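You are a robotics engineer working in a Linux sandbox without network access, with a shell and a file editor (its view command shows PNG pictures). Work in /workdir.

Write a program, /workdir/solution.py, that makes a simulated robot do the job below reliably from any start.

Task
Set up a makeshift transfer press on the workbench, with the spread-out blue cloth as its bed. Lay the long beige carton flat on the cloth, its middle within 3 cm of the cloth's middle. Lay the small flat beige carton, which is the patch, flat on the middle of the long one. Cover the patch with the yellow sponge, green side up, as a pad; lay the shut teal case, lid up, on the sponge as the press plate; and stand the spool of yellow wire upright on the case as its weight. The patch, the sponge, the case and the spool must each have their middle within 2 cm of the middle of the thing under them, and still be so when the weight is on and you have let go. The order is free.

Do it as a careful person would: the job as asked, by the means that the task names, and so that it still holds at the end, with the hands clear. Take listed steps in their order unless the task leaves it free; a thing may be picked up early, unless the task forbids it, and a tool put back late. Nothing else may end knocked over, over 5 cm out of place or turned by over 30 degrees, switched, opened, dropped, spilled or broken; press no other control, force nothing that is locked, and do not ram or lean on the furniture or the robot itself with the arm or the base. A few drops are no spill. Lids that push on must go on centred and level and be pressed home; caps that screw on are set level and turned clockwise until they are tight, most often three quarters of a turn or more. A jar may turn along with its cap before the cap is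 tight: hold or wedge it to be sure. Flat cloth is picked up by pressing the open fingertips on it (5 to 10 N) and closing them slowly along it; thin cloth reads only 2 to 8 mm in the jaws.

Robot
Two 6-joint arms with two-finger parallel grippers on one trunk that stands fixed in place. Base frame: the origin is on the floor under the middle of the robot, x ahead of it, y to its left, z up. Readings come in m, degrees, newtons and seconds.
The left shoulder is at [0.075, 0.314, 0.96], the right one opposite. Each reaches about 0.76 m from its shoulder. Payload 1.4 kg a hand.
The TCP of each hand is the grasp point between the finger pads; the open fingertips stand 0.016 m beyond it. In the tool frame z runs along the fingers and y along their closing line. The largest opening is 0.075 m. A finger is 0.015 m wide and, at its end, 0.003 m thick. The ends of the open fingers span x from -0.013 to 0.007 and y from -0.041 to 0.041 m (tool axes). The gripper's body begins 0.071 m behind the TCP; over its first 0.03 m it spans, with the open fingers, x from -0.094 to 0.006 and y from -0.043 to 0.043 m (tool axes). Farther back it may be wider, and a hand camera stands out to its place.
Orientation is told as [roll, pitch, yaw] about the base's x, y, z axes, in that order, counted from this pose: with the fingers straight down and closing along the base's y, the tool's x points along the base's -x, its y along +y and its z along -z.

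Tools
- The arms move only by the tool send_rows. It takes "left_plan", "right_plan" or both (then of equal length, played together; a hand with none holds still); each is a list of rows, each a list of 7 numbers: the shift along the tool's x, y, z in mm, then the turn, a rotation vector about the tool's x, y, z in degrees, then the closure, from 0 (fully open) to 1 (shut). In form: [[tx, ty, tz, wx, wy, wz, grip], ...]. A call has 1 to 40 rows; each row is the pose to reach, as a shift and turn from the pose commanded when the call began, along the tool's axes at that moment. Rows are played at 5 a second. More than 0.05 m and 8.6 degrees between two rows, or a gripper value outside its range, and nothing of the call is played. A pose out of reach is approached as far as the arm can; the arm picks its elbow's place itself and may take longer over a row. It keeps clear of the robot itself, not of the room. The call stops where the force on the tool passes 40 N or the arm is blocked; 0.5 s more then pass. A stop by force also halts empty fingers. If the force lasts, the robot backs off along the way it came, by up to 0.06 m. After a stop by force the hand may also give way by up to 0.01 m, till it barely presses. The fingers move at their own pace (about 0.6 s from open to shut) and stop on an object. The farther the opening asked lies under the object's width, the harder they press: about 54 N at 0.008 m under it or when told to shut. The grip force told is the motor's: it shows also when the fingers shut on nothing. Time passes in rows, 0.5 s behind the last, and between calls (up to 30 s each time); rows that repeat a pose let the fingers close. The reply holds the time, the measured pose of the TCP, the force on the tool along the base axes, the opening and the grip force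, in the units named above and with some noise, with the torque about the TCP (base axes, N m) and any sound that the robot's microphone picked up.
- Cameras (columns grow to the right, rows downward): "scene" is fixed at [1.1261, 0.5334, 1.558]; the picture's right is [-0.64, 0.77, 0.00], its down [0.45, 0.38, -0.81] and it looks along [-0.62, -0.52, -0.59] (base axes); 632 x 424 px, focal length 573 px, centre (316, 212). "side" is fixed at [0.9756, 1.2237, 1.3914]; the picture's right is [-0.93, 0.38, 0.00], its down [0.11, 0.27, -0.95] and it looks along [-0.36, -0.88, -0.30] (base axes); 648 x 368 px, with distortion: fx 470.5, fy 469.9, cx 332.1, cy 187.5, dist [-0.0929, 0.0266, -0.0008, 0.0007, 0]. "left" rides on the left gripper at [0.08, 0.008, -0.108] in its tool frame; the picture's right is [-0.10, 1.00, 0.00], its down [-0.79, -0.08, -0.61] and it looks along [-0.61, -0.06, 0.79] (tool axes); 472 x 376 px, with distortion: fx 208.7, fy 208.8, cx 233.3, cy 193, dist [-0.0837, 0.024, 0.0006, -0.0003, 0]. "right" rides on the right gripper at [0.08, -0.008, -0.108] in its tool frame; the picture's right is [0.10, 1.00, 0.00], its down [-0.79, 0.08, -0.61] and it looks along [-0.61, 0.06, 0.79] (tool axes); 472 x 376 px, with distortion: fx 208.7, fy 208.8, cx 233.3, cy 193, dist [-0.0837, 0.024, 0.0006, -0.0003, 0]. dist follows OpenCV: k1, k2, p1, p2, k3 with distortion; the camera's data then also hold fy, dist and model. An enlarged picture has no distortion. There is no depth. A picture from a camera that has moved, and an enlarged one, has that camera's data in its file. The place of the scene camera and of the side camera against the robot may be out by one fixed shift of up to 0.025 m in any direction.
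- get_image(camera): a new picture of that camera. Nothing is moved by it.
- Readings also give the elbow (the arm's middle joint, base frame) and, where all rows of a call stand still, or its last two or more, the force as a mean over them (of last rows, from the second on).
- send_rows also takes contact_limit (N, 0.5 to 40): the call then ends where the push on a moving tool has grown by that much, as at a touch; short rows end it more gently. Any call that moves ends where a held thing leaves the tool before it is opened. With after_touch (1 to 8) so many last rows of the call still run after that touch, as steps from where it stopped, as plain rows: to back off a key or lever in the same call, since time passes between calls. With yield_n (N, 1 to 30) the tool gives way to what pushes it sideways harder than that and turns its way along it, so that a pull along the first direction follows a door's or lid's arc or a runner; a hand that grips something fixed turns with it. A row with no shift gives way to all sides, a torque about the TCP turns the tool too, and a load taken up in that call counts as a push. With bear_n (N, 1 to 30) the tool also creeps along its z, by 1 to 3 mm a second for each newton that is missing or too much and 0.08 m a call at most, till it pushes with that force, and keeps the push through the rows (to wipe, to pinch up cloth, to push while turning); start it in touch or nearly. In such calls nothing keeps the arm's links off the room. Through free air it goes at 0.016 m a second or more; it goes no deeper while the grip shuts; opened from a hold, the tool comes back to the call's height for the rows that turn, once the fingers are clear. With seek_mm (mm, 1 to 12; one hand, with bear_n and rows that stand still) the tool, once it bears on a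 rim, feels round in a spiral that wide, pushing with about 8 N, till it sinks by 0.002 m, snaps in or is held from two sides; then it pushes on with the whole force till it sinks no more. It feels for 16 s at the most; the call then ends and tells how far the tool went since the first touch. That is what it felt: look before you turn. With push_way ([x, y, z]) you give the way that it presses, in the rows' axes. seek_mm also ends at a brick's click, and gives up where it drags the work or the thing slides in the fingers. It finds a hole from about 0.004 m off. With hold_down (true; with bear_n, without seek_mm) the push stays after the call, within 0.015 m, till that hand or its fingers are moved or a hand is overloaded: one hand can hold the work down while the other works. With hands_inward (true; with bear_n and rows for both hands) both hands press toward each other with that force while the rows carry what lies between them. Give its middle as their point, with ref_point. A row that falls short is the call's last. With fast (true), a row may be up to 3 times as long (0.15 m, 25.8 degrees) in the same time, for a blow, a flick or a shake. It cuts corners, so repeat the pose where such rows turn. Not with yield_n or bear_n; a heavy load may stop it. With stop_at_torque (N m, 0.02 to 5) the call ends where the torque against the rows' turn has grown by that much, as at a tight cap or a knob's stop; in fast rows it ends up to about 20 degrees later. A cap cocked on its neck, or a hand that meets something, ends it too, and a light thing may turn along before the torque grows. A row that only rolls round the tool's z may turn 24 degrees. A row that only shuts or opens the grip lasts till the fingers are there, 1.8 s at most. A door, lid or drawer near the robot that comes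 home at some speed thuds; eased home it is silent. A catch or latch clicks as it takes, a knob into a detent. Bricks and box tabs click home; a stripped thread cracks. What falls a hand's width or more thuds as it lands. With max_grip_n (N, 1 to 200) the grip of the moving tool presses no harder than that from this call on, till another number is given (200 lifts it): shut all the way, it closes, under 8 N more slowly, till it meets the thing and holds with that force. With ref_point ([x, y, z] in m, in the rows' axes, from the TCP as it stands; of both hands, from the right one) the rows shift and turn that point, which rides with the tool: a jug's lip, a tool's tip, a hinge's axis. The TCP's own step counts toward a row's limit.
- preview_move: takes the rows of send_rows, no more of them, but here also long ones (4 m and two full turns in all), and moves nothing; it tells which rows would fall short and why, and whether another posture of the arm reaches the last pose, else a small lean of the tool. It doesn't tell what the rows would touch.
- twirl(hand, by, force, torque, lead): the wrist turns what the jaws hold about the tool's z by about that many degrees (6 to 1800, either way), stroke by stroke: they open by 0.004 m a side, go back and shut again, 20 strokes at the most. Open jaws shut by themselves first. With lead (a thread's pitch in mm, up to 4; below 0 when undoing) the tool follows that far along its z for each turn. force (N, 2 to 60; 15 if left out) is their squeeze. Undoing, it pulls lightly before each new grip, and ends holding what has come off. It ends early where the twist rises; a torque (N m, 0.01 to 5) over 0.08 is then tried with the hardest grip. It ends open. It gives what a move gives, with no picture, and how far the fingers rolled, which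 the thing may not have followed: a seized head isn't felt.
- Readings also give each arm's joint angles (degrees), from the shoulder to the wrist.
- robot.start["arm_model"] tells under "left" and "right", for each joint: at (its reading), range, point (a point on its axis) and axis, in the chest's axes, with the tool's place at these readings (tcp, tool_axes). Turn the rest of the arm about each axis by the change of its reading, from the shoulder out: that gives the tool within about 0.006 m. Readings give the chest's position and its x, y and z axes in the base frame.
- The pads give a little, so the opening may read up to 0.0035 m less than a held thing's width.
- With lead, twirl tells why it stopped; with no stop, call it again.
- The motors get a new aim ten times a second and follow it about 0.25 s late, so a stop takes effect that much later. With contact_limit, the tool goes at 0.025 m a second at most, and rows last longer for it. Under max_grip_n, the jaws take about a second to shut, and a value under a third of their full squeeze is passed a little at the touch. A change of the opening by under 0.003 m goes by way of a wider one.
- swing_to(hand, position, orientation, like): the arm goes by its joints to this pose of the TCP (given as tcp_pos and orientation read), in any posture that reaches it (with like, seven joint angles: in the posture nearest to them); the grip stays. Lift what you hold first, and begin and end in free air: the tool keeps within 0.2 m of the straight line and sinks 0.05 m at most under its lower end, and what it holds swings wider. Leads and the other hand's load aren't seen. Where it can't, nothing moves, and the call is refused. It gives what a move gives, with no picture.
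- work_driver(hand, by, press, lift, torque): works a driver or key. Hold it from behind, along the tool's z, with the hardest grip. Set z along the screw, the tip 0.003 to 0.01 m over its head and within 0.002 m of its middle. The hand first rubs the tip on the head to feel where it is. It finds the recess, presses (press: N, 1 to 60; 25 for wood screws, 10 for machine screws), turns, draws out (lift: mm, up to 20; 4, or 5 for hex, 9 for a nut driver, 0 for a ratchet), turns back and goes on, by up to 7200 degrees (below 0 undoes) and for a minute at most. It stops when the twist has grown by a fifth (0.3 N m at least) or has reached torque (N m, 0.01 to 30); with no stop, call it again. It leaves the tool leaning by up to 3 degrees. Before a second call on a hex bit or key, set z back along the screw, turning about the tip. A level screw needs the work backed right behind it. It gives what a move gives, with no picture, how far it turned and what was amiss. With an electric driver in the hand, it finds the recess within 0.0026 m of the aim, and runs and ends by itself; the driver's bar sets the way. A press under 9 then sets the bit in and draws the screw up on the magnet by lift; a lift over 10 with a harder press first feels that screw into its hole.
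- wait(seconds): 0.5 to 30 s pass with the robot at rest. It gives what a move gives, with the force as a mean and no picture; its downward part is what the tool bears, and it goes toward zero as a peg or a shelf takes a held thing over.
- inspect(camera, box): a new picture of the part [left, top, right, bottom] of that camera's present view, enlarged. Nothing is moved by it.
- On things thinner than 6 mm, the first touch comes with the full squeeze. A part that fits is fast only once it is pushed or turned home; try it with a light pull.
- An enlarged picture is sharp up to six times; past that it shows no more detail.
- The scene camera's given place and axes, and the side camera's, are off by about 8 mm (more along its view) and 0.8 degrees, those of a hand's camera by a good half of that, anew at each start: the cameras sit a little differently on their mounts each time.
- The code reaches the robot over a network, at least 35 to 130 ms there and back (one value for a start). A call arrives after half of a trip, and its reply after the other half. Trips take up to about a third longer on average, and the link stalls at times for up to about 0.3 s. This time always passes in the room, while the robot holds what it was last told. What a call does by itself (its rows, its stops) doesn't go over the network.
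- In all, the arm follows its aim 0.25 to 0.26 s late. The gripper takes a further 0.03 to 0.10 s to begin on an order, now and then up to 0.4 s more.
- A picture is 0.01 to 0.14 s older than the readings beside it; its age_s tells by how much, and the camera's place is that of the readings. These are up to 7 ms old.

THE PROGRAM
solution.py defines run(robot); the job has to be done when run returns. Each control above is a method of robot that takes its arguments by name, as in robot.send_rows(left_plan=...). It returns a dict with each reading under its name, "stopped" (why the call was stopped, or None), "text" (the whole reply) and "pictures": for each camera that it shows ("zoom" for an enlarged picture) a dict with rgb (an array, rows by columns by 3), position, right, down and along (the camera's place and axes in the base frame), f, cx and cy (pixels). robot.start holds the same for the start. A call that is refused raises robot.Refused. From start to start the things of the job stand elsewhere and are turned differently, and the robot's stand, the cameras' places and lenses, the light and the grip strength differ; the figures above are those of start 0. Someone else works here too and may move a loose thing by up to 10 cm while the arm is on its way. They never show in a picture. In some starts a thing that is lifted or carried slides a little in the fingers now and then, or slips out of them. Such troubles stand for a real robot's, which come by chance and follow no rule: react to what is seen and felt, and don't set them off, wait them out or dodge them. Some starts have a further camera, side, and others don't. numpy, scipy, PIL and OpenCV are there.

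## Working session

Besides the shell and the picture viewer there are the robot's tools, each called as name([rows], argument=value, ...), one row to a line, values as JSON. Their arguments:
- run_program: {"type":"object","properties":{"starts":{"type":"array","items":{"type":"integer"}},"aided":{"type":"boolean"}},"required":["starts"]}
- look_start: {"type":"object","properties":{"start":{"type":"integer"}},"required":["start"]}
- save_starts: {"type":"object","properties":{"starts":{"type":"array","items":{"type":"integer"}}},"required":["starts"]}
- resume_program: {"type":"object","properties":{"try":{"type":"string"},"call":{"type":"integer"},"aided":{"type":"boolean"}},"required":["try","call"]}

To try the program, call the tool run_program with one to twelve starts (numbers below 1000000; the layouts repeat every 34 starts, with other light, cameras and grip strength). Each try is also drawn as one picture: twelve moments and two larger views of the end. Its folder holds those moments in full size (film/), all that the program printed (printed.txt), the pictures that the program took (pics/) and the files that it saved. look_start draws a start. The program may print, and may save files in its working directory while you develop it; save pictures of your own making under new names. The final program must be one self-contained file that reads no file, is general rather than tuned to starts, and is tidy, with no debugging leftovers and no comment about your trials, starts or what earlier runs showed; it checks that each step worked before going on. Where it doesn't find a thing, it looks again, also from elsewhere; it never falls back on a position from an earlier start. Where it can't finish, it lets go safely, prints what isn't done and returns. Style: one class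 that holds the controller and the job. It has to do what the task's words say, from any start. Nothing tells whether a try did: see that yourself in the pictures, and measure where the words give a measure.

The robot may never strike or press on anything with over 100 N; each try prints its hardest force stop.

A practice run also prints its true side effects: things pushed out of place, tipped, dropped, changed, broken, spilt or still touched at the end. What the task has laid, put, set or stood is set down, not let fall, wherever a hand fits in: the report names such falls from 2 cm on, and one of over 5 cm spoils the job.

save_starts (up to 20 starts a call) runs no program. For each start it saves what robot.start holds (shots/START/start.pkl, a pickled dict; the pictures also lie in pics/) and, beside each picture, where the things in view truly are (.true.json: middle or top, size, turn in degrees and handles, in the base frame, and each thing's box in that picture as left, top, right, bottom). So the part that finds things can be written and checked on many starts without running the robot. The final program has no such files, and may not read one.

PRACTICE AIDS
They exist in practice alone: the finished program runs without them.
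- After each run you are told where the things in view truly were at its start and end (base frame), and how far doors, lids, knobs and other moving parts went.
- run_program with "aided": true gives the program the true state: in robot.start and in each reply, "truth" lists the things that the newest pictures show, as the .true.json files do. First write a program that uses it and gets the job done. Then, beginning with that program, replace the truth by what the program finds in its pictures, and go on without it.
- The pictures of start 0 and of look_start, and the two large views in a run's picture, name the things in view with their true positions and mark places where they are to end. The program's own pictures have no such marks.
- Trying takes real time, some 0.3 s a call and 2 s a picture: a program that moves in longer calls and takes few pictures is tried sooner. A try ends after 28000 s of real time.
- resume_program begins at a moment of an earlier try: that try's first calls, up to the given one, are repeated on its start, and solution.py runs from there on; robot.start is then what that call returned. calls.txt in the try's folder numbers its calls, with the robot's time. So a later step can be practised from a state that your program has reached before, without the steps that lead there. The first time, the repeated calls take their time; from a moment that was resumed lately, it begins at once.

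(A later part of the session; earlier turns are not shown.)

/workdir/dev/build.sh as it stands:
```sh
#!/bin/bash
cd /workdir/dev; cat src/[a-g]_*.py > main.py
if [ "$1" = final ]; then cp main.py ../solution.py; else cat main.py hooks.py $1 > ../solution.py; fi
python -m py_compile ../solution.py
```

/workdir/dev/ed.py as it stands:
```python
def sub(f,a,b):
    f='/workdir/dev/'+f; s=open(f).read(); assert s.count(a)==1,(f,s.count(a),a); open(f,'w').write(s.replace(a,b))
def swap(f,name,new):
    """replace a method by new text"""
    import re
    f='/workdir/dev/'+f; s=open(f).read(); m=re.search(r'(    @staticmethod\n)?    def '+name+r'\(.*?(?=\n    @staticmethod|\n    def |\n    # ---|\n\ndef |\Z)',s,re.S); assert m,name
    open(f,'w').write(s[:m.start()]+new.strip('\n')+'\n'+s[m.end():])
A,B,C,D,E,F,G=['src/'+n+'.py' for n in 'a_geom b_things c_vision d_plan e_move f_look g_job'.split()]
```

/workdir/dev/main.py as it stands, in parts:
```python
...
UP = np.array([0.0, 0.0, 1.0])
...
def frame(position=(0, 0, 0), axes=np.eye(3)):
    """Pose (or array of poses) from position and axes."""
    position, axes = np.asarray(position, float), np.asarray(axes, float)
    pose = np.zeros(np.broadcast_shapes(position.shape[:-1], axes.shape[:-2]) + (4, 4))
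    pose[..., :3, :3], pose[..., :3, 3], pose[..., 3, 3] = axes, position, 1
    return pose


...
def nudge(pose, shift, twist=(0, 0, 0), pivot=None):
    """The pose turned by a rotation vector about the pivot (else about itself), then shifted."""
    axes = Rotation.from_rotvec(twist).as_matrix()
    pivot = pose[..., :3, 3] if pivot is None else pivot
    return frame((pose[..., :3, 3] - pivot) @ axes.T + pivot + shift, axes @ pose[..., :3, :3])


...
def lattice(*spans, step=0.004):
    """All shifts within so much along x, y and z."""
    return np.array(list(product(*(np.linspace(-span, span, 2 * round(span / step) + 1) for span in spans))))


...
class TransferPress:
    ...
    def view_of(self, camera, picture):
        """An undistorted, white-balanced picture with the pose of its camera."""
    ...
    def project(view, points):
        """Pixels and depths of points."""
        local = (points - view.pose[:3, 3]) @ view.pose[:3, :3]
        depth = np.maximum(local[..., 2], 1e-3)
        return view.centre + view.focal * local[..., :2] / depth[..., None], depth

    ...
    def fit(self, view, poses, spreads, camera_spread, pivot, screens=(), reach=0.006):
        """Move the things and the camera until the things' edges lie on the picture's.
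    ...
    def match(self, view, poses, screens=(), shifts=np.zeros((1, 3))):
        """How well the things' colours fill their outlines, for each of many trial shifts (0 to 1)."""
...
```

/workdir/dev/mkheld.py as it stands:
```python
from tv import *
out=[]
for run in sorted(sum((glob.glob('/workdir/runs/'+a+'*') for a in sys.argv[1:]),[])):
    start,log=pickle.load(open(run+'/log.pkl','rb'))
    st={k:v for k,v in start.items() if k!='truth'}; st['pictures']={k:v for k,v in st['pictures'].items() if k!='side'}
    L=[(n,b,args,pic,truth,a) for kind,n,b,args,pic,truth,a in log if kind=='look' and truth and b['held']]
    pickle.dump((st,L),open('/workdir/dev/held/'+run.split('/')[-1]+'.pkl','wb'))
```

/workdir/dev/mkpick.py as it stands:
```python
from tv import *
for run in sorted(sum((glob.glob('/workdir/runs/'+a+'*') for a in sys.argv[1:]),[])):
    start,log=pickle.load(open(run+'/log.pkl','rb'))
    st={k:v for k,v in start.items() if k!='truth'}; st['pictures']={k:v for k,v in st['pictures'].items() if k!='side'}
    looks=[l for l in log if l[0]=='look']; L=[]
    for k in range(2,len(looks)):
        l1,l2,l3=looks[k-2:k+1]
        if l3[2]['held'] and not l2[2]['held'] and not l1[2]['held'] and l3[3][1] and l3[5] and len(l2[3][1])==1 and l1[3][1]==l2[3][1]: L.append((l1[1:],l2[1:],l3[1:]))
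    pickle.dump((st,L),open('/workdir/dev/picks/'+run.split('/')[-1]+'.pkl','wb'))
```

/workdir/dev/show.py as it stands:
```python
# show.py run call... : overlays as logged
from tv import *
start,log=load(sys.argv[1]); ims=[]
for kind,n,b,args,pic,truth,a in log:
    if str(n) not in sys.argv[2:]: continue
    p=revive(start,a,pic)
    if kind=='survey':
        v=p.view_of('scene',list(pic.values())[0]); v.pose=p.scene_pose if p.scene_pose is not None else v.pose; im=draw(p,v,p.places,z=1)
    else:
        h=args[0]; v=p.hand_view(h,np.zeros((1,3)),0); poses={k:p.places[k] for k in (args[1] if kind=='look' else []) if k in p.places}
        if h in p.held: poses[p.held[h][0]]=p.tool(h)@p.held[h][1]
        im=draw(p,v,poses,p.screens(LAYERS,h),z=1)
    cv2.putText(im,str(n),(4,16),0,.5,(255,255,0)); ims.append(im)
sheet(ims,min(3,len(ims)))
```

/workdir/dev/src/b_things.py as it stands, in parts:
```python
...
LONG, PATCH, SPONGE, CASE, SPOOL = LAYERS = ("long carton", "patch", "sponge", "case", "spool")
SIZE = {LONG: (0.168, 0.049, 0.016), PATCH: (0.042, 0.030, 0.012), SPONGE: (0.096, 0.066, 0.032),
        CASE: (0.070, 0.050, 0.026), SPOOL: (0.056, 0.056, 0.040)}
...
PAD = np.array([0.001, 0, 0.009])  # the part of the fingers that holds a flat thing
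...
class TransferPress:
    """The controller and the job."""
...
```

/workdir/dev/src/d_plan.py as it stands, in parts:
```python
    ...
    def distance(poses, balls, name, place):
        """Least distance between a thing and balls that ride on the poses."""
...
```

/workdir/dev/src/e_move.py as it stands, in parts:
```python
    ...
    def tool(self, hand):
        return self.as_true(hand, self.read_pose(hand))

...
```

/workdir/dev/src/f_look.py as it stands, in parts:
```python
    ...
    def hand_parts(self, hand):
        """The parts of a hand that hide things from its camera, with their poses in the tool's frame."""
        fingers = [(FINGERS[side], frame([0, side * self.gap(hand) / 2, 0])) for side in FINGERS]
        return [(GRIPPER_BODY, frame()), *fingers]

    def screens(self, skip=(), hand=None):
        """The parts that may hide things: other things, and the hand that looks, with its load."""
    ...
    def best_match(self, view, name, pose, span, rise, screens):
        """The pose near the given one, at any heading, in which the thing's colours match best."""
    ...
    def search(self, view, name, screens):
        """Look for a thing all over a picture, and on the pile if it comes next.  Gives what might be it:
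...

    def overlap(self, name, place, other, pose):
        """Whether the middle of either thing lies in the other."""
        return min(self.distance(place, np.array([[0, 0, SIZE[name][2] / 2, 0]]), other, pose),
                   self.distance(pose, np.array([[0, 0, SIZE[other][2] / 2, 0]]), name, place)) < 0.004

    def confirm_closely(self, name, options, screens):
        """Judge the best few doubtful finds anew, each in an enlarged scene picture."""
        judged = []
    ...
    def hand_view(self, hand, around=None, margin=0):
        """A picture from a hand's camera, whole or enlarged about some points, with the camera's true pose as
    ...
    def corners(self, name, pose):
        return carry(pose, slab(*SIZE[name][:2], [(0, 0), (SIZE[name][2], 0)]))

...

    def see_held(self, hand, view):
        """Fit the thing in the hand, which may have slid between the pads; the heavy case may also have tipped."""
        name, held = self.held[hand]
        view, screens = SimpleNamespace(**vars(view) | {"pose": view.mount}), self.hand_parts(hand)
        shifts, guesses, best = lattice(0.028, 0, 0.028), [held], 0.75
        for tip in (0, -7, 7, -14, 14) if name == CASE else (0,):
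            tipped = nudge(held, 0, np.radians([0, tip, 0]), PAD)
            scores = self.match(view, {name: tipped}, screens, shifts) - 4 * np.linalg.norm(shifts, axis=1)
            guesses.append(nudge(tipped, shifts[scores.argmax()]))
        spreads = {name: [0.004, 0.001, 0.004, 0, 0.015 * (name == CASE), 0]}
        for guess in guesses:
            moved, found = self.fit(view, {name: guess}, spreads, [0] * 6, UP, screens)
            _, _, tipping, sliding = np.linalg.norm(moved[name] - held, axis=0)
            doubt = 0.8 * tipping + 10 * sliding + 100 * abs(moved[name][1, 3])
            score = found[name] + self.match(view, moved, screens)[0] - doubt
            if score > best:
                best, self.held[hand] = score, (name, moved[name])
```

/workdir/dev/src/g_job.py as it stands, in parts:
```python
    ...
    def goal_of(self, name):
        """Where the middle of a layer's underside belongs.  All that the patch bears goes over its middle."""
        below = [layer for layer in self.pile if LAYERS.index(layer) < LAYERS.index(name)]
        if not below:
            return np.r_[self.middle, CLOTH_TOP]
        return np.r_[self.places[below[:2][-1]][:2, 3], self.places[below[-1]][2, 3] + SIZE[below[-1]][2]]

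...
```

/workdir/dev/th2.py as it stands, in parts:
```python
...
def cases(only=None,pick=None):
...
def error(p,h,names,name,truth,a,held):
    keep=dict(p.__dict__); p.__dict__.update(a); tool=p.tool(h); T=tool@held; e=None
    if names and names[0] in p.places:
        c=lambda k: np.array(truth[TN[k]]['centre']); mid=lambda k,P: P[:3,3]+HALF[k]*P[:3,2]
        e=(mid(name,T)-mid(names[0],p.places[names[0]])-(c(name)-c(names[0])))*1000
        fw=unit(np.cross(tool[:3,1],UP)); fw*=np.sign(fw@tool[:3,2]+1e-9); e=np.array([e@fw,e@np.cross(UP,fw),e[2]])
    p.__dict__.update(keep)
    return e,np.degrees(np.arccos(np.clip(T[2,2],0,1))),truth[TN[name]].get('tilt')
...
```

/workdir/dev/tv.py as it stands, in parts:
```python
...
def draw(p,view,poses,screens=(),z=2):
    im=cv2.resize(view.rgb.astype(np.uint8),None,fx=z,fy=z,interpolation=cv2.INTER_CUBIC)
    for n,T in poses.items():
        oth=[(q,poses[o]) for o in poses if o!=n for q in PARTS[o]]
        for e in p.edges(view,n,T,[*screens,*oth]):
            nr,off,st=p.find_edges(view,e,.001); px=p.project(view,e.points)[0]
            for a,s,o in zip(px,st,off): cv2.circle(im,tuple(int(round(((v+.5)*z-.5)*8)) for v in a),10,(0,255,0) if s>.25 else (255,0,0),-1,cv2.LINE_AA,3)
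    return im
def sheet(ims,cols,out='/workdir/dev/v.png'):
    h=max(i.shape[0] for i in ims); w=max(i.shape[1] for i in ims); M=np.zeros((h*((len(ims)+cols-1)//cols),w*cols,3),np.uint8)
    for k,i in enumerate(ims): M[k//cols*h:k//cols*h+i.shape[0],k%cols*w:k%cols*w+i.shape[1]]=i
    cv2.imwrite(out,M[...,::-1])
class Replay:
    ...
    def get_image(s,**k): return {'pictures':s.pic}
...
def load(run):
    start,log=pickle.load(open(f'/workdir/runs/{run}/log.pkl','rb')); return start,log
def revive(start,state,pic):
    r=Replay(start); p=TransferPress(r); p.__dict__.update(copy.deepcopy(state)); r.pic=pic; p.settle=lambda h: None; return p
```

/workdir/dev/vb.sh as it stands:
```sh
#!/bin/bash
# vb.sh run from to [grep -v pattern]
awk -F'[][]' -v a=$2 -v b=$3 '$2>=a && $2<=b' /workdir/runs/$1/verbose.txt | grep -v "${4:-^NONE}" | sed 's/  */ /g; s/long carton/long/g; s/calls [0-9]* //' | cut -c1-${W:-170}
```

```bash
cd /workdir/dev; W=190 ./vb.sh 044_start1084 160 210 'long \[\|patch \[' | head -60; python show.py 044_start1084 $(grep -E '^\[[0-9]+\] (look |survey)' ../runs/044_start1084/verbose.txt | tail -3 | sed 's/\].*//; s/\[//')
```

```text
[162] look right True err [ 2.1 19.1 -11.6] [ 1.7 3.8 -2. ] {'spool': 0.66}
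[162] spool [ 755.8 -221.7 900. ] y24 t0.0 TRUE [ 753. -244. 920.] y-10 t0
[162] grip right (0.0,) 0.0751 0.0
[164] glide right [ 748.9 -222.1 926.8] y-176 t56.0 miss [-0.8 -0.1 -0.2] slack 13 F [1.9, 0.1, 1.1] gap 0.0751
[165] grip right (1.0, 35) 0.0542 32.7
[166] glide right [ 747.3 -222.5 957.5] y-176 t55.4 miss [-3.3 -0.1 -5. ] slack 3 F [-13.6, -0.3, -3.6] gap 0.0531
[166] == put ['right', True] clock 276.8 real 266
[167] travel right [ 503.9 -143. 1053. ] y-151 t56.0 miss [ 1.8 -0.2 -5.4] slack 136 F [6.7, 0.8, 2.0] gap 0.0531
[169] look right True err [-2.4 16.8 -9.3] [ 1.3 2.8 -1.4] {'long': 0.92, 'patch': 0.0, 'sponge': 0.89, 'case': 0.82}
[169] long [534.7 -42.9 906. ] y-40 t0.0 TRUE [532. -64. 913.] y141 t0
[169] sponge [542.6 -36. 933.9] y29 t0.8 TRUE [540. -57. 949.] y90 tNone
[169] case [546.7 -34.9 965.5] y31 t0.5 TRUE [543. -58. 973.] y211 t0
[169] held spool 0.61 [17.7 0. 21.2] [ 507.6 -141.4 1023.2] y49 t0.9 TRUE [ 510. -162. 1018.] y15 t1
[170] !! send_rows stopped in row 10 (right hand): the held thing left the tool; the commanded pose is now the measured one ['clock: 286.8', "right joints allow a turn about the tool's z of:
[171] travel RAISED Setback('the spool slipped out of the fingers')
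[171] put RAISED Setback('the spool slipped out of the fingers')
[171] move RAISED Setback('the spool slipped out of the fingers')
[172] grip right (0.0,) 0.0747 0.0
[173] glide right [ 535.1 -41.3 1116. ] y-152 t57.5 miss [-0.2 -0.6 -0.8] slack 55 F [-4.7, -2.1, -3.7] gap 0.0747
[174] travel right [ 310. -299.9 1080. ] y-180 t28.0 miss [-0.5 1.1 1.8] slack 31 F [0.9, 0.6, 0.6] gap 0.0747
[176] survey [531. -45.3] [0.526, -0.067, 0.903] ['long', 'patch', 'sponge', 'case']
[176] long [535. -42.3 906. ] y-38 t0.0 TRUE [532. -64. 913.] y141 t0
[176] sponge [543.2 -35.5 933.3] y31 t1.7 TRUE [540. -57. 948.] y90 tNone
[176] case [547.9 -34.6 965.7] y32 t0.5 TRUE [544. -57. 972.] y211 t1
[176] == look_around [] clock 296.0 real 295
[177] travel left [ 334.2 99. 1060. ] y144 t22.0 miss [ 0.8 -1.8 -1.9] slack 28 F [-3.7, 2.8, -4.0] gap 0.075
[182] travel left [ 197.5 -11. 1060. ] y114 t22.0 miss [0.3 0.6 0.5] slack 27 F [-0.7, 3.1, -2.6] gap 0.075
[187] travel left [ 398. 262.9 1060. ] y174 t22.0 miss [0.7 1.5 1.1] slack 28 F [3.9, -1.5, 4.0] gap 0.075
[192] travel left [ 266.1 441.4 1080. ] y-146 t28.0 miss [ 0.8 -0.3 0.6] slack 29 F [0.3, -2.0, -1.5] gap 0.075
[193] travel right [ 359.1 -138.2 1060. ] y-152 t22.0 miss [ 0.4 -0.5 -0.9] slack 31 F [-2.1, -1.6, -1.6] gap 0.0747
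[199] travel right [ 399.9 -309.5 1060. ] y178 t22.0 miss [-1.1 0.9 1.1] slack 31 F [-2.2, 0.8, -1.2] gap 0.0747
[204] travel right [ 238.1 -10.4 1060. ] y-122 t22.0 miss [ 2.2 0.4 -1. ] slack 31 F [0.5, 0.6, 0.4] gap 0.0747
[209] travel right [ 310. -299.9 1080. ] y-180 t28.0 miss [-1.3 0.7 0.6] slack 31 F [1.8, 1.9, 2.6] gap 0.0747
[209] real 339
```

```bash
cd /workdir/dev; cat > t27.py <<'E'
from tv import *
start,log=load('044_start1084')
kind,n,b,args,pic,truth,a=[l for l in log if l[0]=='survey'][-1]
import json
def picture(stem):
    d=json.load(open(stem+'.json')); d['rgb']=cv2.imread(stem+'.png')[...,::-1].copy(); return d
print(sorted(glob.glob('/workdir/runs/044_start1084/pics/17[3-9]*png')))
p=revive(start,b,pic); v=p.view_of('scene',picture('/workdir/runs/044_start1084/pics/175_scene')); v.pose=p.scene_pose
scr=p.screens(set(LAYERS)-set(p.pile)); print(p.pile,p.goal_of(SPOOL))
for s,T in p.search(v,SPOOL,scr): print(round(s,2),T[:3,3]*1000)
g=p.best_match(v,SPOOL,frame(p.goal_of(SPOOL)),.032,0,scr); print(g[0],g[1][:3,3]); m,f=p.fit(v,{SPOOL:g[1]},{SPOOL:[.04,.04,.03,0,0,.3]},[0]*6,UP,scr,.008); print(m[SPOOL][:3,3],f,p.match(v,m,scr))
px=p.project(v,g[1][None,:3,3])[0][0]*6; x,y=int(px[0]),int(px[1])
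sheet([draw(p,v,q,scr,z=6)[y-250:y+200,x-250:x+250] for q in ({},{SPOOL:g[1]},m)],3)
E
python t27.py
```

```text
['/workdir/runs/044_start1084/pics/173_zoom.png', '/workdir/runs/044_start1084/pics/176_zoom.png']Traceback (most recent call last):
  File "/workdir/dev/t27.py", line 8, in <module>
    p=revive(start,b,pic); v=p.view_of('scene',picture('/workdir/runs/044_start1084/pics/175_scene')); v.pose=p.scene_pose
                                               ~~~~~~~^^^^^^^^^^^^^^^^^^^^^^^^^^^^^^^^^^^^^^^^^^^^^^
  File "/workdir/dev/t27.py", line 6, in picture
    d=json.load(open(stem+'.json')); d['rgb']=cv2.imread(stem+'.png')[...,::-1].copy(); return d
                ~~~~^^^^^^^^^^^^^^
FileNotFoundError: [Errno 2] No such file or directory: '/workdir/runs/044_start1084/pics/175_scene.json'
```

View /workdir/dev/v.png

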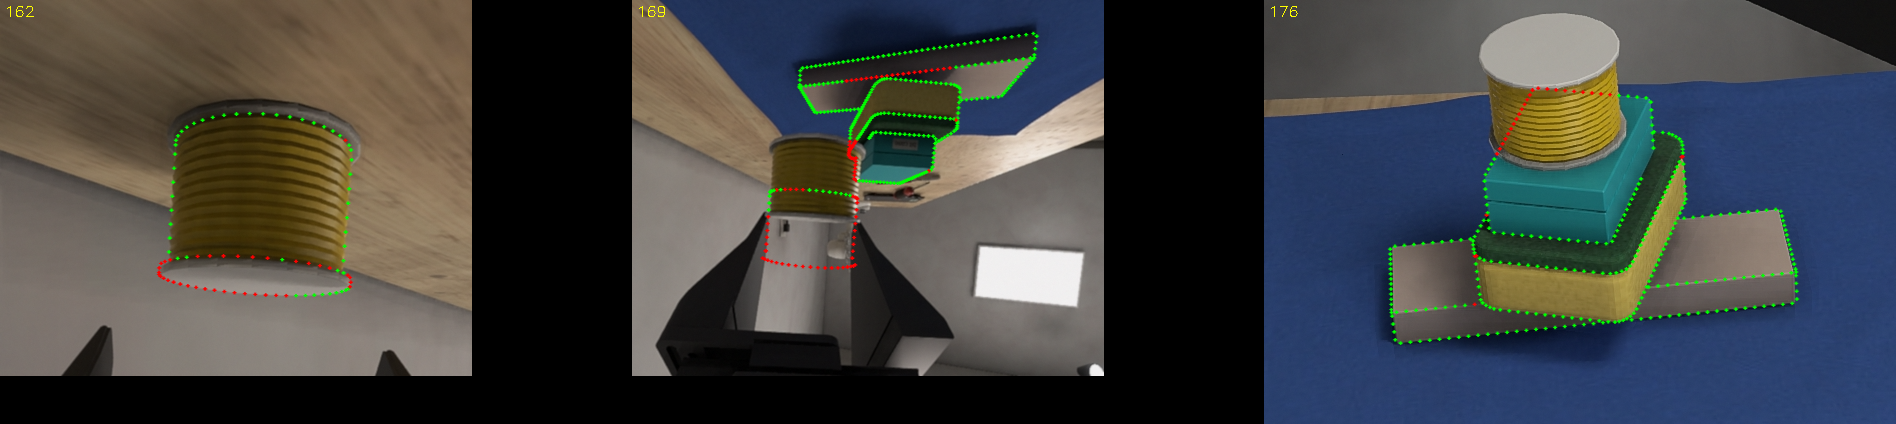

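```bash
cd /workdir/dev; python mkheld.py 044; python mkpick.py 044; ls ../runs/044_start1084/pics/ | grep '^17' | tr '\n' ' '; sed -i 's/175_scene/175_scene/' t27.py; cat > t28.py <<'E'
from th2 import *
_f=TransferPress.fit
def f(p,view,poses,*a,**k):
    r=_f(p,view,poses,*a,**k); n=list(poses)[0]; print('   ',poses[n][:3,3]*1000,'->',r[0][n][:3,3]*1000,round(float(r[1][n]),2),p.match(view,r[0],a[3]).round(2).tolist()); return r
TransferPress.fit=f
for tag,p,h,names,name,truth,a in cases(None,sys.argv[1:]):
    print(tag,p.held[h][1][:3,3]*1000); p.see_held(h,p.hand_view(h,p.corners(name,p.tool(h)@p.held[h][1]),20)); print(error(p,h,names,name,truth,a,p.held[h][1]))
E
python t28.py 044_1084:169; grep -n "^17[3-6]" ../runs/044_start1084/calls.txt | cut -c1-150
```

```text
173_zoom.json 173_zoom.png 176_zoom.json 176_zoom.png 044_1084:169 [17.7  0.  21.2]
    [17.7  0.  21.2] -> [16.5 -0.1 23.4] 0.31 [0.2]
    [33.7  0.  49.2] -> [37.2 -0.4 46.5] 0.61 [0.5]
(array([-4.7,  1.7, 24.2]), np.float64(0.8628039939024079), 1)
173:173 291.4 s send_rows
174:174 296.0 s send_rows
175:175 296.0 s get_image
176:176 296.6 s inspect
```

```bash
cd /workdir/dev; cat > /workdir/solution.py <<'E'
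import pickle
def run(robot):
    pickle.dump(robot.get_image(camera="scene")["pictures"]["scene"], open("whole.pkl", "wb"))
E
```

```text
(no output)
```

resume_program(try="044_start1084", call=174, aided=true)

```text
start 1084: the program ran to its end; ended at 296 s after 1 calls; force stops 0; side effects: none; picture: runs/045_start1084/film.png
truly, at the start (base frame, m): test leads carton middle [0.594, 0.376, 0.908], turned 135.0 degrees; microfibre cloth middle [0.526, -0.067, 0.903], its own corners [[0.762, -0.049, 0.903], [0.515, 0.16, 0.904], [0.301, -0.082, 0.903], [0.547, -0.291, 0.905]], 100% lying open; bits carton middle [0.421, 0.134, 0.906], turned 22.0 degrees; sponge middle [0.67, -0.231, 0.916]; teal bit case middle [0.366, 0.091, 0.908], turned 135.0 degrees; small yellow wire spool middle [0.832, -0.235, 0.92], turned -100.0 degrees; bit case lid middle [0.366, 0.091, 0.921], turned 135.0 degrees
truly, at the end (base frame, m): test leads carton middle [0.532, -0.064, 0.913], turned 51.0 degrees; microfibre cloth middle [0.526, -0.067, 0.903], its own corners [[0.762, -0.049, 0.903], [0.515, 0.16, 0.904], [0.301, -0.082, 0.903], [0.547, -0.291, 0.905]], 100% lying open; bits carton middle [0.536, -0.061, 0.927], turned 32.0 degrees; sponge middle [0.54, -0.057, 0.948]; teal bit case middle [0.544, -0.057, 0.972], turned 121.0 degrees; small yellow wire spool middle [0.545, -0.063, 1.01], turned -73.0 degrees; bit case lid middle [0.544, -0.057, 0.985], turned 121.0 degrees
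truly, parts that move: right steel bench drawer slides from 0 (shut) to 415 (open) mm: 0 at the start, 0 to 0 on the way, 0 at the end; parts scale tare button slides from 0 (shut) to 2 (open) mm: -0 at the start, -0 to -0 on the way, -0 at the end
```

```bash
cd /workdir/dev; ./build.sh; ls /workdir/runs/045_start1084/; sed -i "s#picture('/workdir/runs/044_start1084/pics/175_scene')#pickle.load(open('/workdir/runs/045_start1084/whole.pkl','rb'))#" t27.py; python t27.py
```

```text
calls.txt
film
film.png
pics
printed.txt
solution.py
whole.pkl
['/workdir/runs/044_start1084/pics/173_zoom.png', '/workdir/runs/044_start1084/pics/176_zoom.png']
['long carton', 'patch', 'sponge', 'case'] [ 0.54 -0.04  0.99]
0.09 [515.97  21.14 906.  ]
0.08 [516.39  21.61 906.  ]
0.04 [610.83 -52.8  906.  ]
0.07 [601.6 -45.7 906. ]
0.01 [ 511.54 -170.61  906.  ]
0.01 [ 511.61 -170.17  906.  ]
0.02 [ 423.77 -104.55  906.  ]
0.02 [ 423.77 -104.47  906.  ]
0.8 [549.58 -39.36 991.54]
0.8154607228862568 [ 0.55 -0.04  0.99]
[ 0.55 -0.04  0.99] {'spool': np.float64(0.9534836280798563)} [0.84]
```

```bash
cd /workdir/dev; cat > p6.py <<'E'
from ed import *
swap(F,'overlap','''
    def overlap(self, name, place, other, pose):
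        """Whether two things lie at one level, with the middle of either in the other."""
        gaps = (self.distance(place, np.array([[0, 0, SIZE[name][2] / 2, 0]]), other, pose),
                self.distance(pose, np.array([[0, 0, SIZE[other][2] / 2, 0]]), name, place))
        return abs(place[2, 3] - pose[2, 3]) < 0.009 and min(gaps) < 0.004
''')
swap(F,'see_held','''
    def see_held(self, hand, view):
        """Fit the thing in the hand, which may have slid between the pads; the case may also have tipped."""
        name, held = self.held[hand]
        view, screens = SimpleNamespace(**vars(view) | {"pose": view.mount}), self.hand_parts(hand)
        shifts, guesses, outcomes = lattice(0.028, 0, 0.028), [held], []
        for tip in (0, -7, 7, -14, 14) if name == CASE else (0,):
            tipped = nudge(held, 0, np.radians([0, tip, 0]), PAD)
            scores = self.match(view, {name: tipped}, screens, shifts) - 4 * np.linalg.norm(shifts, axis=1)
            guesses.append(nudge(tipped, shifts[scores.argmax()]))
        spreads = {name: [0.004, 0.001, 0.004, 0, 0.015 * (name == CASE), 0]}
        for guess in guesses:
            moved, found = self.fit(view, {name: guess}, spreads, [0] * 6, UP, screens)
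            _, _, tipping, sliding = np.linalg.norm(moved[name] - held, axis=0)
            doubt = 0.8 * tipping + min(10 * sliding, 0.22) + 100 * abs(moved[name][1, 3])
            outcomes.append((found[name] + self.match(view, moved, screens)[0], doubt, moved[name]))
        score, _, pose = max(outcomes, key=lambda outcome: outcome[0] - outcome[1])
        if score > 0.85:
            self.held[hand] = name, pose
''')
E
python p6.py; ./build.sh; (T=8 python th2.py patch; T=8 python th2.py spool) > a.txt & (T=9 python th2.py sponge; T=7 python th2.py case; T=7 python th2.py "long carton") > b.txt; wait; cat a.txt b.txt | cut -c1-130
```

```text
032_11:51 patch err [-2.9  1.   0. ] tilt 1/7 moved [ 3.7 -0.1 -0.7] None
032_11:55 patch err [-2.1  0.1  3.1] tilt 1/7 moved [-0.2 -0.1 -6.5] None
037_221:67 patch err [17.3  1.1 -1.6] tilt 1/1 moved [-1.2  1.4  1.6] None
037_221:72 patch err [16.9  0.1 -3.3] tilt 1/0 moved [ 0.2  0.5 -1.1] None
037_94:64 patch err [ 9.1 -0.6 -0.1] tilt 2/4 moved [ 1.2  0.9 -6.1] None
037_94:68 patch err [11.  -1.6  0.7] tilt 2/2 moved [ 1.9  0.6 -4.6] None
043_1024:310 patch err [ -2.3 -63.4  41.2] tilt 1/18 moved [ 0.7 -0.2  1.4] None
043_1024:314 patch err None tilt 1/17 moved [0. 0. 0.] None
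043_1039:59 patch err [-1.9  1.   0. ] tilt 0/7 moved [ 1.2 -0.3  0.8] None
043_1071:76 patch err [16.3 -0.7 -2.6] tilt 1/0 moved [-1.  -1.1 -1.1] None
043_1071:80 patch err [12.8 -2.8 -1. ] tilt 2/1 moved [ 0.8 -0.3 -2.3] None
043_1073:56 patch err [-3.3  0.2  0.3] tilt 0/6 moved [ 1.2 -0.3  0.6] None
patch 155 median [ 0.2  0.1  0.2 -0.2] rms [3.5 5.1 3.5 2.1]
032_6:157 spool err [-14.5 -11.1   6.9] tilt 2/0 moved [1.  0.5 0.8] None
033_207:185 spool err [-8.7 -0.6  0.8] tilt 1/2 moved [-0.4  1.8 -0.9] None
033_212:156 spool err [-7.7 -0.8  1.9] tilt 1/0 moved [ 2.4  0.4 -1.3] None
036_235:142 spool err [-7.6  4.3 -0.5] tilt 0/0 moved [0.6 0.  1.4] None
037_215:142 spool err [ 5.8 -5.8 -1.1] tilt 1/1 moved [-1.7  0.2  4.1] None
044_1084:169 spool err [ 5.3  1.8 -6.2] tilt 1/1 moved [19.6 -0.4 25.3] None
spool 138 median [-0.9 -0.6 -0.9 -0.4] rms [3.1 1.8 1.7 0.9]
032_31:91 sponge err [-8.8  0.5  2.9] tilt 2/None moved [ 1.4 -0.   1.8] None
036_226:147 sponge err [ 8.2 -4.2 -2. ] tilt 1/None moved [1.3 0.3 0.8] None
sponge 143 median [-1.5 -0.6 -0.9  0.7] rms [2.8 1.2 1.5 0.9]
043_1030:188 case err [-7.6 -1.1 -0.1] tilt 0/0 moved [ 0.1  0.  -0.1] None
case 155 median [-0.1  0.2 -0.  -0.3] rms [2.1 1.  1.  0.9]
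032_24:33 long c err None tilt 1/7 moved [-1.7  0.1 -2.5] None
036_220:38 long c err None tilt 1/6 moved [-1.1 -0.5 -3.1] None
036_222:48 long c err None tilt 1/6 moved [-2.8 -0.2 -0.5] None
043_1006:33 long c err None tilt 0/9 moved [ 7.7 -1.7  8.7] None
```

run_program(starts=[300,301,302,303,304,305,306,307,308,309,310,311], aided=true)

```text
start 300: the program ran to its end; ended at 321 s after 199 calls; force stops 1, the hardest at 40 N; side effects: none; picture: runs/046_start300/film.png
truly, at the start (base frame, m): test leads carton middle [0.705, 0.157, 0.908], turned 90.0 degrees; microfibre cloth middle [0.524, -0.069, 0.903], its own corners [[0.704, -0.224, 0.903], [0.677, 0.099, 0.904], [0.355, 0.079, 0.903], [0.381, -0.243, 0.905]], 100% lying open; bits carton middle [0.571, 0.162, 0.906], turned -25.0 degrees; sponge middle [0.572, -0.295, 0.916]; teal bit case middle [0.497, 0.155, 0.908], turned 90.0 degrees; small yellow wire spool middle [0.788, -0.322, 0.92], turned -158.0 degrees; bit case lid middle [0.497, 0.155, 0.921], turned 90.0 degrees
truly, at the end (base frame, m): test leads carton middle [0.532, -0.057, 0.913], turned 56.0 degrees; microfibre cloth middle [0.524, -0.069, 0.903], its own corners [[0.704, -0.224, 0.903], [0.677, 0.099, 0.904], [0.355, 0.079, 0.903], [0.381, -0.243, 0.905]], 100% lying open; bits carton middle [0.533, -0.058, 0.927], turned -36.0 degrees; sponge middle [0.536, -0.054, 0.948]; teal bit case middle [0.538, -0.057, 0.972], turned 54.0 degrees; small yellow wire spool middle [0.538, -0.057, 1.01], turned -130.0 degrees; bit case lid middle [0.538, -0.057, 0.985], turned 54.0 degrees
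truly, parts that move: right steel bench drawer slides from 0 (shut) to 415 (open) mm: 0 at the start, 0 to 0 on the way, 0 at the end
Looking again: the left arm was stopped
The press is set up.

start 301: the program ran to its end; ended at 306 s after 189 calls; force stops 0; side effects: none; picture: runs/046_start301/film.png
truly, at the start (base frame, m): test leads carton middle [0.816, 0.13, 0.908], turned 90.0 degrees; microfibre cloth middle [0.574, -0.119, 0.903], its own corners [[0.754, -0.274, 0.903], [0.727, 0.049, 0.904], [0.405, 0.029, 0.903], [0.431, -0.293, 0.905]], 100% lying open; bits carton middle [0.655, 0.089, 0.906], turned -134.0 degrees; sponge middle [0.498, -0.405, 0.916]; teal bit case middle [0.476, 0.105, 0.908], turned 90.0 degrees; small yellow wire spool middle [0.618, -0.42, 0.92], turned -158.0 degrees; bit case lid middle [0.476, 0.105, 0.921], turned 90.0 degrees
truly, at the end (base frame, m): test leads carton middle [0.577, -0.113, 0.913], turned 54.0 degrees; microfibre cloth middle [0.574, -0.119, 0.903], its own corners [[0.754, -0.274, 0.903], [0.727, 0.049, 0.904], [0.405, 0.029, 0.903], [0.431, -0.293, 0.905]], 100% lying open; bits carton middle [0.579, -0.117, 0.927], turned -129.0 degrees; sponge middle [0.581, -0.115, 0.948]; teal bit case middle [0.582, -0.118, 0.972], turned 108.0 degrees; small yellow wire spool middle [0.585, -0.114, 1.01], turned -102.0 degrees; bit case lid middle [0.582, -0.118, 0.985], turned 108.0 degrees
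truly, parts that move: right steel bench drawer slides from 0 (shut) to 415 (open) mm: 0 at the start, 0 to 0 on the way, 0 at the end
The press is set up.

start 302: the program ran to its end; ended at 357 s after 210 calls; force stops 0; side effects: none; picture: runs/046_start302/film.png
truly, at the start (base frame, m): test leads carton middle [0.594, 0.376, 0.908], turned 135.0 degrees; microfibre cloth middle [0.526, -0.067, 0.903], its own corners [[0.762, -0.049, 0.903], [0.515, 0.16, 0.904], [0.301, -0.082, 0.903], [0.547, -0.291, 0.905]], 100% lying open; bits carton middle [0.421, 0.134, 0.906], turned 22.0 degrees; sponge middle [0.67, -0.231, 0.916]; teal bit case middle [0.366, 0.091, 0.908], turned 135.0 degrees; small yellow wire spool middle [0.832, -0.235, 0.92], turned -100.0 degrees; bit case lid middle [0.366, 0.091, 0.921], turned 135.0 degrees
truly, at the end (base frame, m): test leads carton middle [0.526, -0.063, 0.913], turned 51.0 degrees; microfibre cloth middle [0.526, -0.067, 0.903], its own corners [[0.762, -0.049, 0.903], [0.515, 0.16, 0.904], [0.301, -0.082, 0.903], [0.547, -0.291, 0.905]], 100% lying open; bits carton middle [0.528, -0.065, 0.927], turned 28.0 degrees; sponge middle [0.532, -0.063, 0.948]; teal bit case middle [0.532, -0.064, 0.972], turned 117.0 degrees; small yellow wire spool middle [0.53, -0.063, 1.01], turned -77.0 degrees; bit case lid middle [0.532, -0.064, 0.985], turned 117.0 degrees
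truly, parts that move: right steel bench drawer slides from 0 (shut) to 415 (open) mm: 0 at the start, 0 to 0 on the way, 0 at the end; parts scale tare button slides from 0 (shut) to 2 (open) mm: -0 at the start, -0 to -0 on the way, -0 at the end
Looking again: the spool slipped out of the fingers
The press is set up.

start 303: the program ran to its end; ended at 259 s after 172 calls; force stops 0; side effects: none; picture: runs/046_start303/film.png
truly, at the start (base frame, m): test leads carton middle [0.735, 0.156, 0.908], turned 90.0 degrees; microfibre cloth middle [0.474, -0.069, 0.903], its own corners [[0.654, -0.224, 0.903], [0.627, 0.099, 0.904], [0.305, 0.079, 0.903], [0.331, -0.243, 0.905]], 100% lying open; bits carton middle [0.5, 0.131, 0.906], turned -86.0 degrees; sponge middle [0.504, -0.364, 0.916]; teal bit case middle [0.416, 0.155, 0.908], turned 90.0 degrees; small yellow wire spool middle [0.725, -0.258, 0.92], turned -58.0 degrees; bit case lid middle [0.416, 0.155, 0.921], turned 90.0 degrees
truly, at the end (base frame, m): test leads carton middle [0.474, -0.066, 0.913], turned 54.0 degrees; microfibre cloth middle [0.474, -0.069, 0.903], its own corners [[0.654, -0.224, 0.903], [0.627, 0.099, 0.904], [0.305, 0.079, 0.903], [0.331, -0.243, 0.905]], 100% lying open; bits carton middle [0.473, -0.067, 0.927], turned -131.0 degrees; sponge middle [0.473, -0.062, 0.949]; teal bit case middle [0.472, -0.067, 0.972], turned 50.0 degrees; small yellow wire spool middle [0.472, -0.067, 1.01], turned -23.0 degrees; bit case lid middle [0.472, -0.067, 0.985], turned 50.0 degrees
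truly, parts that move: right steel bench drawer slides from 0 (shut) to 415 (open) mm: 0 at the start, 0 to 0 on the way, 0 at the end
The press is set up.

start 304: the program ran to its end; ended at 277 s after 179 calls; force stops 0; side effects: none; picture: runs/046_start304/film.png
truly, at the start (base frame, m): test leads carton middle [0.666, 0.16, 0.908], turned 90.0 degrees; microfibre cloth middle [0.474, -0.069, 0.903], its own corners [[0.654, -0.224, 0.903], [0.627, 0.099, 0.904], [0.305, 0.079, 0.903], [0.331, -0.243, 0.905]], 100% lying open; bits carton middle [0.526, 0.143, 0.906], turned -80.0 degrees; sponge middle [0.361, -0.336, 0.916]; teal bit case middle [0.389, 0.155, 0.908], turned 90.0 degrees; small yellow wire spool middle [0.694, -0.262, 0.92], turned 159.0 degrees; bit case lid middle [0.389, 0.155, 0.921], turned 90.0 degrees
truly, at the end (base frame, m): test leads carton middle [0.475, -0.07, 0.913], turned 50.0 degrees; microfibre cloth middle [0.474, -0.069, 0.903], its own corners [[0.654, -0.224, 0.903], [0.627, 0.099, 0.904], [0.305, 0.079, 0.903], [0.331, -0.243, 0.905]], 100% lying open; bits carton middle [0.474, -0.073, 0.927], turned -133.0 degrees; sponge middle [0.474, -0.071, 0.948]; teal bit case middle [0.473, -0.074, 0.972], turned 49.0 degrees; small yellow wire spool middle [0.478, -0.071, 1.01], turned -171.0 degrees; bit case lid middle [0.473, -0.074, 0.985], turned 49.0 degrees
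truly, parts that move: right steel bench drawer slides from 0 (shut) to 415 (open) mm: 0 at the start, 0 to 0 on the way, 0 at the end
Looking again: the long carton is not where it was
The press is set up.

start 305: the program ran to its end; ended at 300 s after 186 calls; force stops 0; side effects: none; picture: runs/046_start305/film.png
truly, at the start (base frame, m): test leads carton middle [0.732, 0.135, 0.908], turned 90.0 degrees; microfibre cloth middle [0.474, -0.069, 0.903], its own corners [[0.654, -0.224, 0.903], [0.627, 0.099, 0.904], [0.305, 0.079, 0.903], [0.331, -0.243, 0.905]], 100% lying open; bits carton middle [0.564, 0.131, 0.906], turned 52.0 degrees; sponge middle [0.609, -0.389, 0.916]; teal bit case middle [0.486, 0.155, 0.908], turned 90.0 degrees; small yellow wire spool middle [0.75, -0.253, 0.92], turned 157.0 degrees; bit case lid middle [0.486, 0.155, 0.921], turned 90.0 degrees; right steel bench drawer middle [0.721, 0.016, 0.778], slid to 0.0 (shut 0.0, open 0.415)
truly, at the end (base frame, m): test leads carton middle [0.478, -0.058, 0.913], turned 54.0 degrees; microfibre cloth middle [0.474, -0.069, 0.903], its own corners [[0.654, -0.224, 0.903], [0.627, 0.099, 0.904], [0.305, 0.079, 0.903], [0.331, -0.243, 0.905]], 100% lying open; bits carton middle [0.482, -0.061, 0.927], turned 50.0 degrees; sponge middle [0.483, -0.058, 0.948]; teal bit case middle [0.484, -0.063, 0.972], turned 49.0 degrees; small yellow wire spool middle [0.482, -0.06, 1.01], turned 177.0 degrees; bit case lid middle [0.484, -0.063, 0.985], turned 49.0 degrees
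truly, parts that move: right steel bench drawer slides from 0 (shut) to 415 (open) mm: 0 at the start, 0 to 0 on the way, 0 at the end
The press is set up.

start 306: the program ran to its end; ended at 364 s after 224 calls; force stops 0; side effects: none; picture: runs/046_start306/film.png
truly, at the start (base frame, m): test leads carton middle [0.544, 0.354, 0.908], turned 135.0 degrees; microfibre cloth middle [0.526, 0.004, 0.903], its own corners [[0.762, 0.021, 0.903], [0.515, 0.231, 0.904], [0.301, -0.011, 0.903], [0.547, -0.22, 0.905]], 100% lying open; bits carton middle [0.378, 0.233, 0.906], turned 50.0 degrees; sponge middle [0.788, -0.185, 0.916]; teal bit case middle [0.327, 0.122, 0.908], turned 135.0 degrees; small yellow wire spool middle [0.672, -0.164, 0.92], turned -128.0 degrees; bit case lid middle [0.327, 0.122, 0.921], turned 135.0 degrees
truly, at the end (base frame, m): test leads carton middle [0.529, 0.015, 0.913], turned 57.0 degrees; microfibre cloth middle [0.527, 0.003, 0.903], its own corners [[0.763, 0.021, 0.903], [0.516, 0.23, 0.904], [0.302, -0.011, 0.903], [0.547, -0.221, 0.905]], 100% lying open; bits carton middle [0.527, 0.015, 0.927], turned 56.0 degrees; sponge middle [0.528, 0.016, 0.948]; teal bit case middle [0.528, 0.018, 0.972], turned 125.0 degrees; small yellow wire spool middle [0.531, 0.02, 1.01], turned -114.0 degrees; bit case lid middle [0.528, 0.018, 0.985], turned 125.0 degrees
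truly, parts that move: right steel bench drawer slides from 0 (shut) to 415 (open) mm: 0 at the start, 0 to 0 on the way, 0 at the end
The press is set up.

start 307: the program ran to its end; ended at 341 s after 199 calls; force stops 0; side effects: none; picture: runs/046_start307/film.png
truly, at the start (base frame, m): test leads carton middle [0.741, 0.067, 0.908], turned 90.0 degrees; microfibre cloth middle [0.474, -0.069, 0.903], its own corners [[0.654, -0.224, 0.903], [0.627, 0.099, 0.904], [0.305, 0.079, 0.903], [0.331, -0.243, 0.905]], 100% lying open; bits carton middle [0.556, 0.14, 0.906], turned -70.0 degrees; sponge middle [0.481, -0.404, 0.916]; teal bit case middle [0.445, 0.155, 0.908], turned 90.0 degrees; small yellow wire spool middle [0.73, -0.289, 0.92], turned -61.0 degrees; bit case lid middle [0.445, 0.155, 0.921], turned 90.0 degrees; right steel bench drawer middle [0.721, 0.016, 0.778], slid to 0.0 (shut 0.0, open 0.415)
truly, at the end (base frame, m): test leads carton middle [0.476, -0.069, 0.913], turned 51.0 degrees; microfibre cloth middle [0.474, -0.069, 0.903], its own corners [[0.654, -0.224, 0.903], [0.627, 0.099, 0.904], [0.305, 0.079, 0.903], [0.331, -0.243, 0.905]], 100% lying open; bits carton middle [0.473, -0.068, 0.927], turned -130.0 degrees; sponge middle [0.473, -0.067, 0.948]; teal bit case middle [0.47, -0.066, 0.972], turned 51.0 degrees; small yellow wire spool middle [0.471, -0.065, 1.01], turned -43.0 degrees; bit case lid middle [0.47, -0.066, 0.985], turned 51.0 degrees
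truly, parts that move: right steel bench drawer slides from 0 (shut) to 415 (open) mm: 0 at the start, 0 to 0 on the way, 0 at the end
Looking again: the spool is not where it was
The press is set up.

start 308: the program ran to its end; ended at 310 s after 182 calls; force stops 0; side effects: none; picture: runs/046_start308/film.png
truly, at the start (base frame, m): test leads carton middle [0.685, 0.03, 0.908], turned 90.0 degrees; microfibre cloth middle [0.474, -0.169, 0.903], its own corners [[0.654, -0.324, 0.903], [0.627, -0.001, 0.904], [0.305, -0.021, 0.903], [0.331, -0.343, 0.905]], 100% lying open; bits carton middle [0.559, 0.043, 0.906], turned 20.0 degrees; sponge middle [0.405, -0.496, 0.916]; teal bit case middle [0.463, 0.055, 0.908], turned 90.0 degrees; small yellow wire spool middle [0.717, -0.323, 0.92], turned 107.0 degrees; bit case lid middle [0.463, 0.055, 0.921], turned 90.0 degrees
truly, at the end (base frame, m): test leads carton middle [0.477, -0.168, 0.913], turned 46.0 degrees; microfibre cloth middle [0.474, -0.169, 0.903], its own corners [[0.654, -0.324, 0.903], [0.627, -0.001, 0.904], [0.305, -0.021, 0.903], [0.331, -0.343, 0.905]], 100% lying open; bits carton middle [0.481, -0.168, 0.927], turned 18.0 degrees; sponge middle [0.485, -0.167, 0.948]; teal bit case middle [0.483, -0.168, 0.972], turned 108.0 degrees; small yellow wire spool middle [0.483, -0.168, 1.01], turned 121.0 degrees; bit case lid middle [0.484, -0.168, 0.985], turned 108.0 degrees
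truly, parts that move: right steel bench drawer slides from 0 (shut) to 415 (open) mm: 0 at the start, 0 to 0 on the way, 0 at the end
The press is set up.

start 309: the program ran to its end; ended at 273 s after 171 calls; force stops 0; side effects: none; picture: runs/046_start309/film.png
truly, at the start (base frame, m): test leads carton middle [0.698, 0.131, 0.908], turned 90.0 degrees; microfibre cloth middle [0.474, -0.069, 0.903], its own corners [[0.654, -0.224, 0.903], [0.627, 0.099, 0.904], [0.305, 0.079, 0.903], [0.331, -0.243, 0.905]], 100% lying open; bits carton middle [0.546, 0.199, 0.906], turned 96.0 degrees; sponge middle [0.418, -0.368, 0.916]; teal bit case middle [0.423, 0.155, 0.908], turned 90.0 degrees; small yellow wire spool middle [0.701, -0.38, 0.92], turned -52.0 degrees; bit case lid middle [0.423, 0.155, 0.921], turned 90.0 degrees; right steel bench drawer middle [0.721, 0.016, 0.778], slid to 0.0 (shut 0.0, open 0.415)
truly, at the end (base frame, m): test leads carton middle [0.476, -0.063, 0.913], turned 49.0 degrees; microfibre cloth middle [0.474, -0.069, 0.903], its own corners [[0.654, -0.224, 0.903], [0.627, 0.099, 0.904], [0.305, 0.079, 0.903], [0.331, -0.243, 0.905]], 100% lying open; bits carton middle [0.477, -0.064, 0.927], turned 49.0 degrees; sponge middle [0.477, -0.062, 0.948]; teal bit case middle [0.476, -0.061, 0.972], turned 49.0 degrees; small yellow wire spool middle [0.475, -0.061, 1.01], turned -2.0 degrees; bit case lid middle [0.476, -0.061, 0.985], turned 49.0 degrees
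truly, parts that move: right steel bench drawer slides from 0 (shut) to 415 (open) mm: 0 at the start, 0 to 0 on the way, 0 at the end
The press is set up.

start 310: the program ran to its end; ended at 300 s after 176 calls; force stops 0; side effects: none; picture: runs/046_start310/film.png
truly, at the start (base frame, m): test leads carton middle [0.609, 0.317, 0.908], turned 135.0 degrees; microfibre cloth middle [0.526, -0.067, 0.903], its own corners [[0.762, -0.049, 0.903], [0.515, 0.16, 0.904], [0.301, -0.082, 0.903], [0.547, -0.291, 0.905]], 100% lying open; bits carton middle [0.443, 0.201, 0.906], turned -168.0 degrees; sponge middle [0.676, -0.315, 0.916]; teal bit case middle [0.349, 0.073, 0.908], turned 135.0 degrees; small yellow wire spool middle [0.806, -0.133, 0.92], turned 143.0 degrees; bit case lid middle [0.349, 0.073, 0.921], turned 135.0 degrees; right steel bench drawer middle [0.64, 0.167, 0.778], slid to 0.0 (shut 0.0, open 0.415); pliers middle [0.771, 0.295, 0.908], turned 165.0 degrees
truly, at the end (base frame, m): test leads carton middle [0.531, -0.064, 0.913], turned 51.0 degrees; microfibre cloth middle [0.526, -0.067, 0.903], its own corners [[0.762, -0.05, 0.903], [0.515, 0.16, 0.904], [0.301, -0.082, 0.903], [0.548, -0.29, 0.905]], 100% lying open; bits carton middle [0.53, -0.065, 0.927], turned 141.0 degrees; sponge middle [0.53, -0.062, 0.949]; teal bit case middle [0.534, -0.063, 0.972], turned 119.0 degrees; small yellow wire spool middle [0.529, -0.062, 1.01], turned 160.0 degrees; bit case lid middle [0.534, -0.063, 0.985], turned 119.0 degrees
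truly, parts that move: right steel bench drawer slides from 0 (shut) to 415 (open) mm: 0 at the start, 0 to 0 on the way, 0 at the end; parts scale tare button slides from 0 (shut) to 2 (open) mm: -0 at the start, -0 to -0 on the way, -0 at the end
The press is set up.

start 311: the program ran to its end; ended at 297 s after 185 calls; force stops 0; side effects: none; picture: runs/046_start311/film.png
truly, at the start (base frame, m): test leads carton middle [0.83, 0.187, 0.908], turned 90.0 degrees; microfibre cloth middle [0.574, -0.069, 0.903], its own corners [[0.754, -0.224, 0.903], [0.727, 0.099, 0.904], [0.405, 0.079, 0.903], [0.431, -0.243, 0.905]], 100% lying open; bits carton middle [0.646, 0.122, 0.906], turned -90.0 degrees; sponge middle [0.559, -0.344, 0.916]; teal bit case middle [0.572, 0.155, 0.908], turned 90.0 degrees; small yellow wire spool middle [0.75, -0.33, 0.92], turned 97.0 degrees; bit case lid middle [0.572, 0.155, 0.921], turned 90.0 degrees
truly, at the end (base frame, m): test leads carton middle [0.575, -0.063, 0.913], turned 59.0 degrees; microfibre cloth middle [0.574, -0.066, 0.903], its own corners [[0.755, -0.212, 0.903], [0.722, 0.107, 0.904], [0.405, 0.079, 0.903], [0.433, -0.243, 0.906]], 100% lying open; bits carton middle [0.574, -0.064, 0.927], turned -125.0 degrees; sponge middle [0.575, -0.061, 0.948]; teal bit case middle [0.573, -0.065, 0.972], turned 55.0 degrees; small yellow wire spool middle [0.574, -0.059, 1.01], turned 128.0 degrees; bit case lid middle [0.573, -0.065, 0.985], turned 55.0 degrees
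truly, parts that move: right steel bench drawer slides from 0 (shut) to 415 (open) mm: 0 at the start, 0 to 0 on the way, 0 at the end
The press is set up.
```

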